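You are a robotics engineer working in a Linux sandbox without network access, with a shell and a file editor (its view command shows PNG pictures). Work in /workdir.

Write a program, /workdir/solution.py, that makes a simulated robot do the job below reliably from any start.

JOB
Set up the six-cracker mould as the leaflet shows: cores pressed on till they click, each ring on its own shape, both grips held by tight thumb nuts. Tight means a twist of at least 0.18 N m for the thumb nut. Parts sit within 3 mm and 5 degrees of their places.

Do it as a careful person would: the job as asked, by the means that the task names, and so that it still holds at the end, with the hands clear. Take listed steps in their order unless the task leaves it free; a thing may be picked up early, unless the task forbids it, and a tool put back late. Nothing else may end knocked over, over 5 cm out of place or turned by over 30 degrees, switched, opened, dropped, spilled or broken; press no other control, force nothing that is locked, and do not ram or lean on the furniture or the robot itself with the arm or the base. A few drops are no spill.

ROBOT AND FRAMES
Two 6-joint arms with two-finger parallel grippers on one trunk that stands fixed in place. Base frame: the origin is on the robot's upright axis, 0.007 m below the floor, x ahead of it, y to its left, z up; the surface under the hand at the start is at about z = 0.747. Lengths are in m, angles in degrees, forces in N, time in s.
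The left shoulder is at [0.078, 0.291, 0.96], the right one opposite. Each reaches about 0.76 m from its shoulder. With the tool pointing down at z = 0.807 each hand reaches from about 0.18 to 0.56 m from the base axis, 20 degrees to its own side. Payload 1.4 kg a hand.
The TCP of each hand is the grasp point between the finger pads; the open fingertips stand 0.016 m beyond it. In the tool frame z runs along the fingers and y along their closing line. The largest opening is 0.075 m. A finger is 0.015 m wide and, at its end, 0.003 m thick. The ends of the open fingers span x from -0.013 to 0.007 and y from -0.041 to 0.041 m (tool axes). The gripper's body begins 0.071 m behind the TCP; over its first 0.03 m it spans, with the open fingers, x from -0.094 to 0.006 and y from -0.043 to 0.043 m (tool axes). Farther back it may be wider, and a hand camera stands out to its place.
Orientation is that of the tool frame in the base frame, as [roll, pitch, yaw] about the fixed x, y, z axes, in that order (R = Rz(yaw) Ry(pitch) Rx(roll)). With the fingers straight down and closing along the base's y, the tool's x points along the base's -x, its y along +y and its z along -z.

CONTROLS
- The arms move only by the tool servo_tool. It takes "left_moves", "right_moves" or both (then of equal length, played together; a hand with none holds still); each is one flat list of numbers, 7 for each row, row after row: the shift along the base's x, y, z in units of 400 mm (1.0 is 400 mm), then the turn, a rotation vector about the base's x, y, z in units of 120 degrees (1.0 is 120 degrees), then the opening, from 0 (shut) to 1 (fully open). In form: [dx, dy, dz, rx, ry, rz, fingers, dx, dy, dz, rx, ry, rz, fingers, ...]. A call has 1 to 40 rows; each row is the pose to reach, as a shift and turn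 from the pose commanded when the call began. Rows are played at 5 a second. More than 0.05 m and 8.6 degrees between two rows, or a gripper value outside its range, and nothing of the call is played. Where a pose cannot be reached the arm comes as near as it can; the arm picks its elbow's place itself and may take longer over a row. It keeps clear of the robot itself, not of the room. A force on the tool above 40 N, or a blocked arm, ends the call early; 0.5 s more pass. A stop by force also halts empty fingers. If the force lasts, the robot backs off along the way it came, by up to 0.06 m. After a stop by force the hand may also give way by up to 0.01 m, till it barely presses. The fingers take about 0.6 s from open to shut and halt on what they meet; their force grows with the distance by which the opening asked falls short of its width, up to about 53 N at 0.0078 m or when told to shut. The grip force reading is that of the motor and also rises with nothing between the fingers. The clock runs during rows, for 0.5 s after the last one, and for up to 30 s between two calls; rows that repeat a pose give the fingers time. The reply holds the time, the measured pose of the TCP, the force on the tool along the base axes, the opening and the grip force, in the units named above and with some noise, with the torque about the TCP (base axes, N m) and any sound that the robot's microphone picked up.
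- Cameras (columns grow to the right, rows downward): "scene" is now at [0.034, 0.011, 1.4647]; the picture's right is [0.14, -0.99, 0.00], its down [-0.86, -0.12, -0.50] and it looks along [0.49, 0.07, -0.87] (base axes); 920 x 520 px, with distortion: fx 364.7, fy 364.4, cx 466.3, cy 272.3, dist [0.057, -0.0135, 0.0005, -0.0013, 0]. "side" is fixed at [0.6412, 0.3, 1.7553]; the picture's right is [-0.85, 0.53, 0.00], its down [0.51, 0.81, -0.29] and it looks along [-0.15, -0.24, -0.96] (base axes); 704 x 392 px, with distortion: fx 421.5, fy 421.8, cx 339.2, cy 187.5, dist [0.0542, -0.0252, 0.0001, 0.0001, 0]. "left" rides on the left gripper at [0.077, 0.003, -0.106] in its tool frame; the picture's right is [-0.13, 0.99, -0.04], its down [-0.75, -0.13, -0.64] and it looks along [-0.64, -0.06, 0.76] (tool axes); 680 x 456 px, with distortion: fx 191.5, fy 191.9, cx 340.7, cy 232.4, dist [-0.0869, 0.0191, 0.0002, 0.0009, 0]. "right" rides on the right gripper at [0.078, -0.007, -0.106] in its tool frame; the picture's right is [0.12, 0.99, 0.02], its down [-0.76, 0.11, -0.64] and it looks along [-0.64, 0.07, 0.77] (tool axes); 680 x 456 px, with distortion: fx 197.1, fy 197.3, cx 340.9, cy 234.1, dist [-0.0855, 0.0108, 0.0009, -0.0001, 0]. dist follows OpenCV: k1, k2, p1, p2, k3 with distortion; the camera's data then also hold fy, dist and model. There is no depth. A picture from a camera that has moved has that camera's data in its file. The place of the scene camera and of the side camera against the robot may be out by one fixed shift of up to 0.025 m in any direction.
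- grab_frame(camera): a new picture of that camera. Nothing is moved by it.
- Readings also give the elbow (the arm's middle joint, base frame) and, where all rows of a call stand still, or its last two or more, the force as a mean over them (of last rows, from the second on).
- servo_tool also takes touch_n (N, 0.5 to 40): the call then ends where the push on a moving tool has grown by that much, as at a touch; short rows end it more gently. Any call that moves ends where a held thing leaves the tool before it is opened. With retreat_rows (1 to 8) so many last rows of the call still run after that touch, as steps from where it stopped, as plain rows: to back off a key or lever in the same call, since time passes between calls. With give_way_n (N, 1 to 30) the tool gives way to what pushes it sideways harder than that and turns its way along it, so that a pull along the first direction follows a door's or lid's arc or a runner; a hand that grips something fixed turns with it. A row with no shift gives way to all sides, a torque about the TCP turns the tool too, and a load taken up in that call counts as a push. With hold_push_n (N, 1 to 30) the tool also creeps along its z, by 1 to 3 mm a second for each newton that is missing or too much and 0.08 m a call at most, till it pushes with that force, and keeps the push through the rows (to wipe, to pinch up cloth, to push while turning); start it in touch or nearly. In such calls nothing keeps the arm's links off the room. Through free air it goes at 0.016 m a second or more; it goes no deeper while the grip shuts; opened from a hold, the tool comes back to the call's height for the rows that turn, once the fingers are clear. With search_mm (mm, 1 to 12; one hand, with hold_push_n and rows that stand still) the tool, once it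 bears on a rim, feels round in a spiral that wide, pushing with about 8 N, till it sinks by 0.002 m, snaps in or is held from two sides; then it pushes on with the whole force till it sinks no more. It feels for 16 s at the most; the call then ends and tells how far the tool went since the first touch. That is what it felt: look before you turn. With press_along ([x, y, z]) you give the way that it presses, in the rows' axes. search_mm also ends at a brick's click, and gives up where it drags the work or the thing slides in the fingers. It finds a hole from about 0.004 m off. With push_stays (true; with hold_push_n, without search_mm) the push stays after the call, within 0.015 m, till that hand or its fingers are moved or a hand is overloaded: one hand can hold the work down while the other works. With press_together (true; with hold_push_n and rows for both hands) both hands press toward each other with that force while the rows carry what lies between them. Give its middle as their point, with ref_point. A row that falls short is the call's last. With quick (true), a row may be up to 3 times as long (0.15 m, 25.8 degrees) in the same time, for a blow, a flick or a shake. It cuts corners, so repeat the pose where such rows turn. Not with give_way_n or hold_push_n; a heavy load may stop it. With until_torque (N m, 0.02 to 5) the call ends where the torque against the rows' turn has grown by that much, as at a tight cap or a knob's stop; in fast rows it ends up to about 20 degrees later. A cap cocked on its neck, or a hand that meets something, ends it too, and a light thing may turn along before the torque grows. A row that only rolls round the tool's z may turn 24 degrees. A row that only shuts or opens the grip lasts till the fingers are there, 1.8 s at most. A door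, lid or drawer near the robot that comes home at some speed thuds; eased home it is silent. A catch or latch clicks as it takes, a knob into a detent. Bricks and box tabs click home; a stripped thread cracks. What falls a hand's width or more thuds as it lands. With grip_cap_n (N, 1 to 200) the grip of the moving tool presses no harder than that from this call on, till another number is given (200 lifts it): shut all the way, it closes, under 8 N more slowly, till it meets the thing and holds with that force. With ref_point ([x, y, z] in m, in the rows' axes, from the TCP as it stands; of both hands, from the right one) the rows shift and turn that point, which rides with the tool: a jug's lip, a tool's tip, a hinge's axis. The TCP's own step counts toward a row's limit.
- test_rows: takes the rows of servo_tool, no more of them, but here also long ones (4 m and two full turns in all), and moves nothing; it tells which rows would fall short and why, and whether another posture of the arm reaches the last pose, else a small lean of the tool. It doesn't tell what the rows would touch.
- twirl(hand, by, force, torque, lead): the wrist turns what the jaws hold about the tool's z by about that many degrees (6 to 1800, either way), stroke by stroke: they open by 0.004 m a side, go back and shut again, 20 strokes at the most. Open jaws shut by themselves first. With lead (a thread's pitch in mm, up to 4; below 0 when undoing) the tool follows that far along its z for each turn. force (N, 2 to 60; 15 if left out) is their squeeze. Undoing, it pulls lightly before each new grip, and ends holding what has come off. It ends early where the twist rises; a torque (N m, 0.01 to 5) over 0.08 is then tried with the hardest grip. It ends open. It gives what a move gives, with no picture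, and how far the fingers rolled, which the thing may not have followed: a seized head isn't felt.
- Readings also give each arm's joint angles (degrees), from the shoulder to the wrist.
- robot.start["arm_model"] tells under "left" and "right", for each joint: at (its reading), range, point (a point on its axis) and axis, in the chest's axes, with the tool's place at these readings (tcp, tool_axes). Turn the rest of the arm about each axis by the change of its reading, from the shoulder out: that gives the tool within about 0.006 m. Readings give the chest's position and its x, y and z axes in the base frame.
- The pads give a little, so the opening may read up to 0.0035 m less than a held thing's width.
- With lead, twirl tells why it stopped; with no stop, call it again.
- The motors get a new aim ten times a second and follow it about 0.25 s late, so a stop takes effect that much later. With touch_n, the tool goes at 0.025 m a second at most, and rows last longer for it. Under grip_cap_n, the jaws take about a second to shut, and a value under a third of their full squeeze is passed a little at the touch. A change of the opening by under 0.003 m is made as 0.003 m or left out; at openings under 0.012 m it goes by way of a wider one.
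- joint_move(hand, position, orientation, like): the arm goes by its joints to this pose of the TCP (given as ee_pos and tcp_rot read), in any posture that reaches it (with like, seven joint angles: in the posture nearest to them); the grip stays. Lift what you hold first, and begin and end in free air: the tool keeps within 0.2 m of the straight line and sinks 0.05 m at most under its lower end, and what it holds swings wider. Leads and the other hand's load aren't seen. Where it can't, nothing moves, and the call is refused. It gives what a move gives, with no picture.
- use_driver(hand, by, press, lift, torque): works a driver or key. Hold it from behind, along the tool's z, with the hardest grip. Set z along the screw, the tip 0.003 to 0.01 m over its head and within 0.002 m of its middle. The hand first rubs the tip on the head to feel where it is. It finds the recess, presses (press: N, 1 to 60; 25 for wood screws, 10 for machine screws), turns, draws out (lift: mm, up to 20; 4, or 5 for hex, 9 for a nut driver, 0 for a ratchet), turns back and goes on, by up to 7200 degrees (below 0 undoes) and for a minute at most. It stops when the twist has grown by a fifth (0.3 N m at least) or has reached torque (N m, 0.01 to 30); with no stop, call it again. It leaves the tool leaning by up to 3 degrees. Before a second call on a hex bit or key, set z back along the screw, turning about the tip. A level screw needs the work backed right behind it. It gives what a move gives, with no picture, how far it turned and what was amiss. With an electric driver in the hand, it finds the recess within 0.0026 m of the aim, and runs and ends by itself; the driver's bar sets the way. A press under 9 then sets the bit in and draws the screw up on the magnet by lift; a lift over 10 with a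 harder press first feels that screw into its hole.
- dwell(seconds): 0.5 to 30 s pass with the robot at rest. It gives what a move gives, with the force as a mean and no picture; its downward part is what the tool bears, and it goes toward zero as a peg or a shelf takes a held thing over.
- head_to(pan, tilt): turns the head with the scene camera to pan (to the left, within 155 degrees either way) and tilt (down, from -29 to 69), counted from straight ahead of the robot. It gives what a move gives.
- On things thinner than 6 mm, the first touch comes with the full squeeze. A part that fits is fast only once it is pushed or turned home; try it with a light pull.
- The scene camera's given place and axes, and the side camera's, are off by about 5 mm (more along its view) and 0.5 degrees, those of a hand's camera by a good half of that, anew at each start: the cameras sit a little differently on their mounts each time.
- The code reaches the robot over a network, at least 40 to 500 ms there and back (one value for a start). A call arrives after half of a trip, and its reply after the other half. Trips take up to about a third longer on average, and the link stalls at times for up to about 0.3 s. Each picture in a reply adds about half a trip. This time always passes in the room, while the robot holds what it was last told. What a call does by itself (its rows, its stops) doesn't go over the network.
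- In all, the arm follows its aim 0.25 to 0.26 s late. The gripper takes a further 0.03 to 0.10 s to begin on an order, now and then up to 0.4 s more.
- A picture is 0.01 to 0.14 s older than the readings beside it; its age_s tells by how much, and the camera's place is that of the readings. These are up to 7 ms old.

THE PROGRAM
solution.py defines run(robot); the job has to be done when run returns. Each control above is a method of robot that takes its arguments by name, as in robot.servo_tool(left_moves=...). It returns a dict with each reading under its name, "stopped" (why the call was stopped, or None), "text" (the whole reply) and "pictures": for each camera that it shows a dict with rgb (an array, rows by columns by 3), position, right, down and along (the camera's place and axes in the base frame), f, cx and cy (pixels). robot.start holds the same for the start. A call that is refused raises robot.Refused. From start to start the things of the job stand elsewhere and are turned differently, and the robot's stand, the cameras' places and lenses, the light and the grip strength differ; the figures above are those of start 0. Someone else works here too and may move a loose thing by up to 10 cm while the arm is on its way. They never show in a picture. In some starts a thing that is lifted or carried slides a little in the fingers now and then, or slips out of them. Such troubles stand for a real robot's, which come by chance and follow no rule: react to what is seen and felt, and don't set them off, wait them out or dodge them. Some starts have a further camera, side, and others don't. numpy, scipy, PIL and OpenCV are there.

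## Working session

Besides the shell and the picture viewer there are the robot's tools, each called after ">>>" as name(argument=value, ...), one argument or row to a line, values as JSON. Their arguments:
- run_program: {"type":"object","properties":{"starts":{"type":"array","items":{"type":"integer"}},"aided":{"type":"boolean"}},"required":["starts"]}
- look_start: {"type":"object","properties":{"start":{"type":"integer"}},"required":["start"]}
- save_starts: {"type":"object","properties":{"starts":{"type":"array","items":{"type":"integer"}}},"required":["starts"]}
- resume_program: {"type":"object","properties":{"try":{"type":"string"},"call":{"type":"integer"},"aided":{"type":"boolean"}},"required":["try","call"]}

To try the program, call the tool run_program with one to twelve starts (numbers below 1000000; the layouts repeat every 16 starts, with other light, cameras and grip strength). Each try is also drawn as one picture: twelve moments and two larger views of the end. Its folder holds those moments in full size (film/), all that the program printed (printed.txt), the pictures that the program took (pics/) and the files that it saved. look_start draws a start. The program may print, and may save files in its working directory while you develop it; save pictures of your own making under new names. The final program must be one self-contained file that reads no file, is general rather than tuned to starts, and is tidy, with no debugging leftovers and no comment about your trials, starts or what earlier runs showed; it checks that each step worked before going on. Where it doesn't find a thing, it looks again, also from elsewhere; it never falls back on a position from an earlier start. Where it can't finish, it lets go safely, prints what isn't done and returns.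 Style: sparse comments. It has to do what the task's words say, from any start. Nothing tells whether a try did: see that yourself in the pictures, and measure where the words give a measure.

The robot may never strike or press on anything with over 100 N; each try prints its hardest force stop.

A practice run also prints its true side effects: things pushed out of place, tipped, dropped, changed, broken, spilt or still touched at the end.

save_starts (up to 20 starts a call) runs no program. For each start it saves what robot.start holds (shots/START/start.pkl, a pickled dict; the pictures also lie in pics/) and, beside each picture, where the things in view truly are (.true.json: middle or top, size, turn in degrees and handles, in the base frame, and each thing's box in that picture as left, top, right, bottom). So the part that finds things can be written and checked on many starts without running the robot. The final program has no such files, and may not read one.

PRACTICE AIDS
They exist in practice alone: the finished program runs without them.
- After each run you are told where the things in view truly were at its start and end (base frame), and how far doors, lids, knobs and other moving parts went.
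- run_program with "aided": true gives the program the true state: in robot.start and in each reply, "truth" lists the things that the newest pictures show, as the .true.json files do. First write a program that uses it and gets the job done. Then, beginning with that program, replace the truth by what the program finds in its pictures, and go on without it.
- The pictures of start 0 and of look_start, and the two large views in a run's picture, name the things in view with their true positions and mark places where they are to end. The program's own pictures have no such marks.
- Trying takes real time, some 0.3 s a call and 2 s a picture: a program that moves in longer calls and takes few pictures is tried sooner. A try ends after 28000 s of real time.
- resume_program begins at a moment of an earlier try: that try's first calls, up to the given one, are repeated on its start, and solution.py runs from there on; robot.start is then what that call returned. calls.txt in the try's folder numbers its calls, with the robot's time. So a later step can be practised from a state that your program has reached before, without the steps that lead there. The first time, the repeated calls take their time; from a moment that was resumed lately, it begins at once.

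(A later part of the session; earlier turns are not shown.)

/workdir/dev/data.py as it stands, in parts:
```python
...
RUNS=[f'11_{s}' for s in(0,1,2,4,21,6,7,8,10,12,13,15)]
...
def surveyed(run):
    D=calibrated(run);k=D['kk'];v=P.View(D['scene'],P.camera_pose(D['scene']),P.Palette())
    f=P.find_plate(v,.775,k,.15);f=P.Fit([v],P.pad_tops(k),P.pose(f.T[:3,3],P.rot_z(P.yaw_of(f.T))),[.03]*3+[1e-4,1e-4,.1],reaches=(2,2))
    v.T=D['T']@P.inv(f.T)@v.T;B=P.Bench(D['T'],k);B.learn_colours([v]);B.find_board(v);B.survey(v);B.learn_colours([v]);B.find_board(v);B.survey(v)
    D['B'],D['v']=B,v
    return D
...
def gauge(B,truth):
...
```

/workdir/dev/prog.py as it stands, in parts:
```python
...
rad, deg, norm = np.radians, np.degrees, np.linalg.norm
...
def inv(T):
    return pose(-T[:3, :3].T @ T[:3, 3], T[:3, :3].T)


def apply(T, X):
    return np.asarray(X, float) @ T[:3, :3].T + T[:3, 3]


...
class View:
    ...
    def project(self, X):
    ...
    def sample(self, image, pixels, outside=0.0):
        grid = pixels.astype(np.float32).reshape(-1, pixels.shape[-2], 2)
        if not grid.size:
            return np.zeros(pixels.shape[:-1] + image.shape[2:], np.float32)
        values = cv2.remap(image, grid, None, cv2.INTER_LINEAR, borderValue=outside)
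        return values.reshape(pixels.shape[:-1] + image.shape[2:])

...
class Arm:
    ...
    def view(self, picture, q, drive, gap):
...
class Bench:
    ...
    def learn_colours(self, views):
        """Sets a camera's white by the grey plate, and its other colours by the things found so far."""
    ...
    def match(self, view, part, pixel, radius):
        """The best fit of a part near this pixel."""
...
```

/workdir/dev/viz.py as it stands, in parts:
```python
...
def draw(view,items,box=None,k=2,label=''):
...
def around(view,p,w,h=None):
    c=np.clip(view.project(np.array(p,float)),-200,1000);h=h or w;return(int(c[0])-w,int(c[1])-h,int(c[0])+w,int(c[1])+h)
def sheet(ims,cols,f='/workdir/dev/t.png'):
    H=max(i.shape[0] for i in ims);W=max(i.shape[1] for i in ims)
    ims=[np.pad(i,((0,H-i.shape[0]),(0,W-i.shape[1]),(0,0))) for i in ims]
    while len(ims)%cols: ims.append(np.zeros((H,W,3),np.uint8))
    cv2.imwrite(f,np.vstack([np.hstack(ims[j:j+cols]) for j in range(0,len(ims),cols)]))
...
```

View /workdir/dev/t.png

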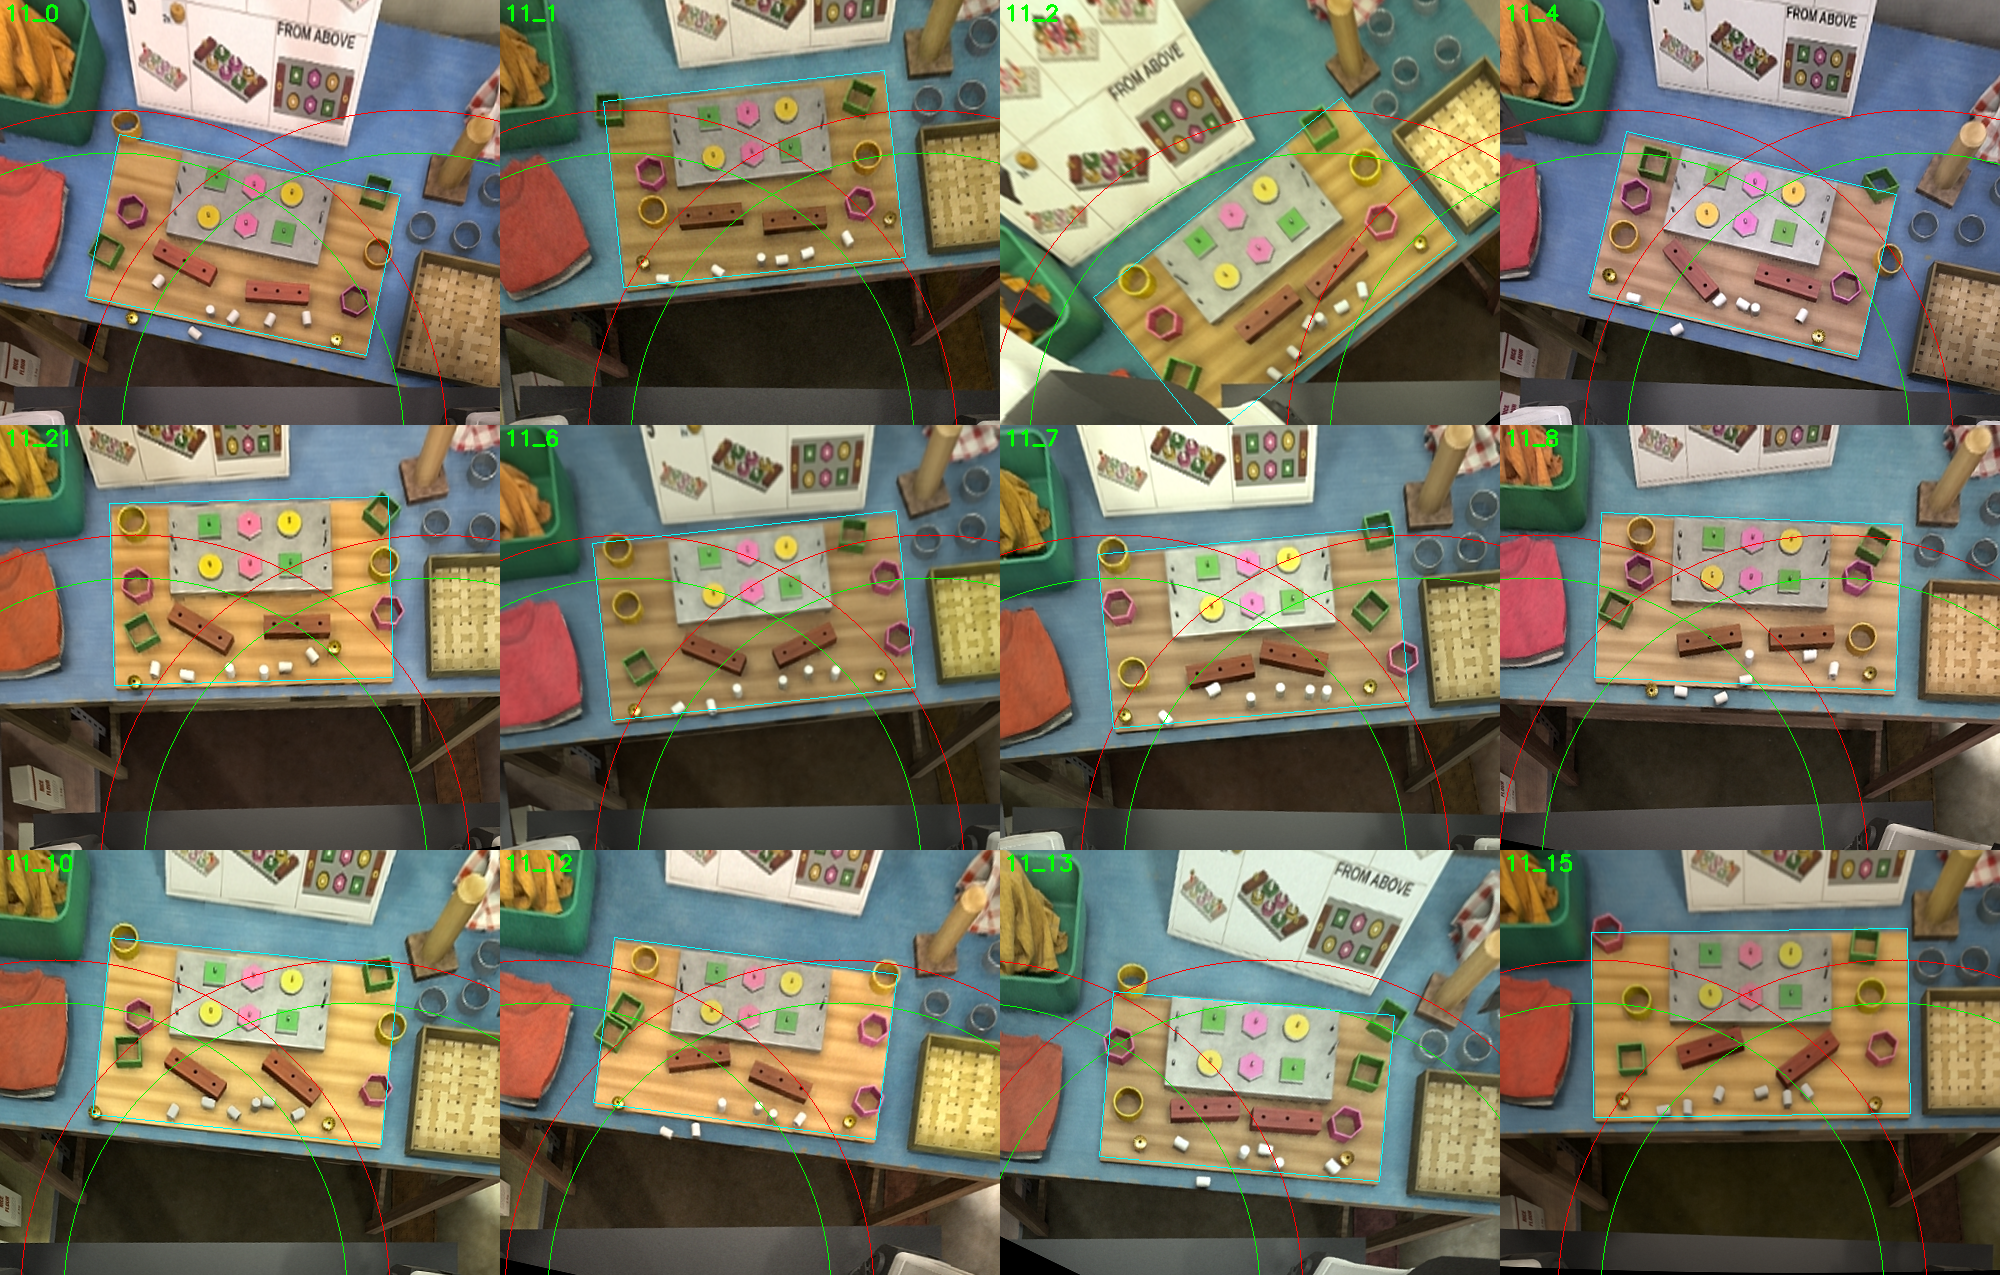

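```bash
cd /workdir
cat dev/s6.py; cat > dev/h1.py <<'E'
from data import *
ims=[]
for run in RUNS:
    D=surveyed(run);B=D['B']
    for a in D['arms'].values():
        vs=[a.view(*s) for b,s,_ in D['cal'] if b is a]
        if vs: B.learn_colours(vs)
    G=gauge(B,D['truth'])
    for a,shot,t,tr in D['thing']:
        if 'core' not in t['name']: continue
        v=a.view(*shot);c=P.apply(G,t['centre']);part=min([p for p in B.parts if p.kind=='core'],key=lambda p:np.linalg.norm(p.middle-c))
        f=B.match(v,part,v.project(part.middle),0.012)
        if not f: continue
        eye=P.apply(P.inv(f.T),v.eye);s=np.sign(eye[2]);cs=(abs(eye[2])-.013)/np.linalg.norm(eye)
        an=np.arange(12)*np.pi/6;circ=np.c_[np.cos(an),np.sin(an),0*an]
        g=lambda r:v.sample(v.rgb,v.project(P.apply(f.T,B.k*(r*circ+[0,0,s*.013])))).mean(-1)
        d=np.r_[g(.001),g(.002)].mean()/np.median(g(.006))
        ims.append(draw(v,[],around(v,f.T[:3,3],int(v.focal[0]*.15)),150/(2*int(v.focal[0]*.15)),f'{run[3:]} c{cs:.2f} {d:.2f}'))
print(t)
sheet(ims,10)
E
python3 dev/h1.py
```

```text
from data import *
import time,sys,collections
ims=[];E=collections.defaultdict(list)
for run in RUNS:
    D=surveyed(run);B=D['B']
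    for a in D['arms'].values():
        vs=[a.view(*s) for b,s,_ in D['cal'] if b is a]
        if vs: B.learn_colours(vs)
    R=[]
    for a,shot,t,tr in D['thing']:
        G=gauge(B,D['truth']);g=P.apply(G,t['centre']);p=min([p for p in B.parts if p.kind==KIND[t['name']]],key=lambda p:np.linalg.norm(p.middle-g))
        if np.linalg.norm(p.middle-g)>.02: continue
        t=min([x for x in tr if x['name']==t['name']],key=lambda x:np.linalg.norm(np.array(x['centre'])-t['centre']),default=t)
        v=a.view(*shot);f=B.match(v,p,v.project(p.middle),.012)
        if f and f.merit>.4: p.T=f.T
        R.append((v,p,f,t))
    G=gauge(B,D['truth'])
    for v,p,f,t in R:
        e=(f.T[:3,3]-P.apply(G,t['centre']))*1e3 if f else np.ones(3)*99;tl=np.degrees(P.tilt_of(f.T)) if f else 0
        bad=not f or f.merit<.6 or np.linalg.norm(e)>3.5 or abs(tl-t['tilt'])>6
        if not bad: E[p.kind].append(np.r_[e,f.merit])
        if bad or t['tilt'] not in(0,90):
            ims.append(draw(v,[(p.shape,f.T)] if f else [],around(v,p.middle,55),2,'%s m%.2f t%d/%d'%(run[3:],f.merit if f else 0,tl,t['tilt'])));cv2.putText(ims[-1],str(e.round(0)),(4,212),0,.5,(0,255,0),1)
for k in E: print(k,len(E[k]),np.mean(E[k],0).round(2),np.std(E[k],0).round(2))
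print(len(ims));sheet(ims[:54],9)
{'name': 'mould core', 'centre': [0.467, -0.023, 0.766], 'size': [0.018, 0.018, 0.026], 'yaw': 52.0, 'tilt': 90, 'foot_top_z': [0.757, 0.775]}
```

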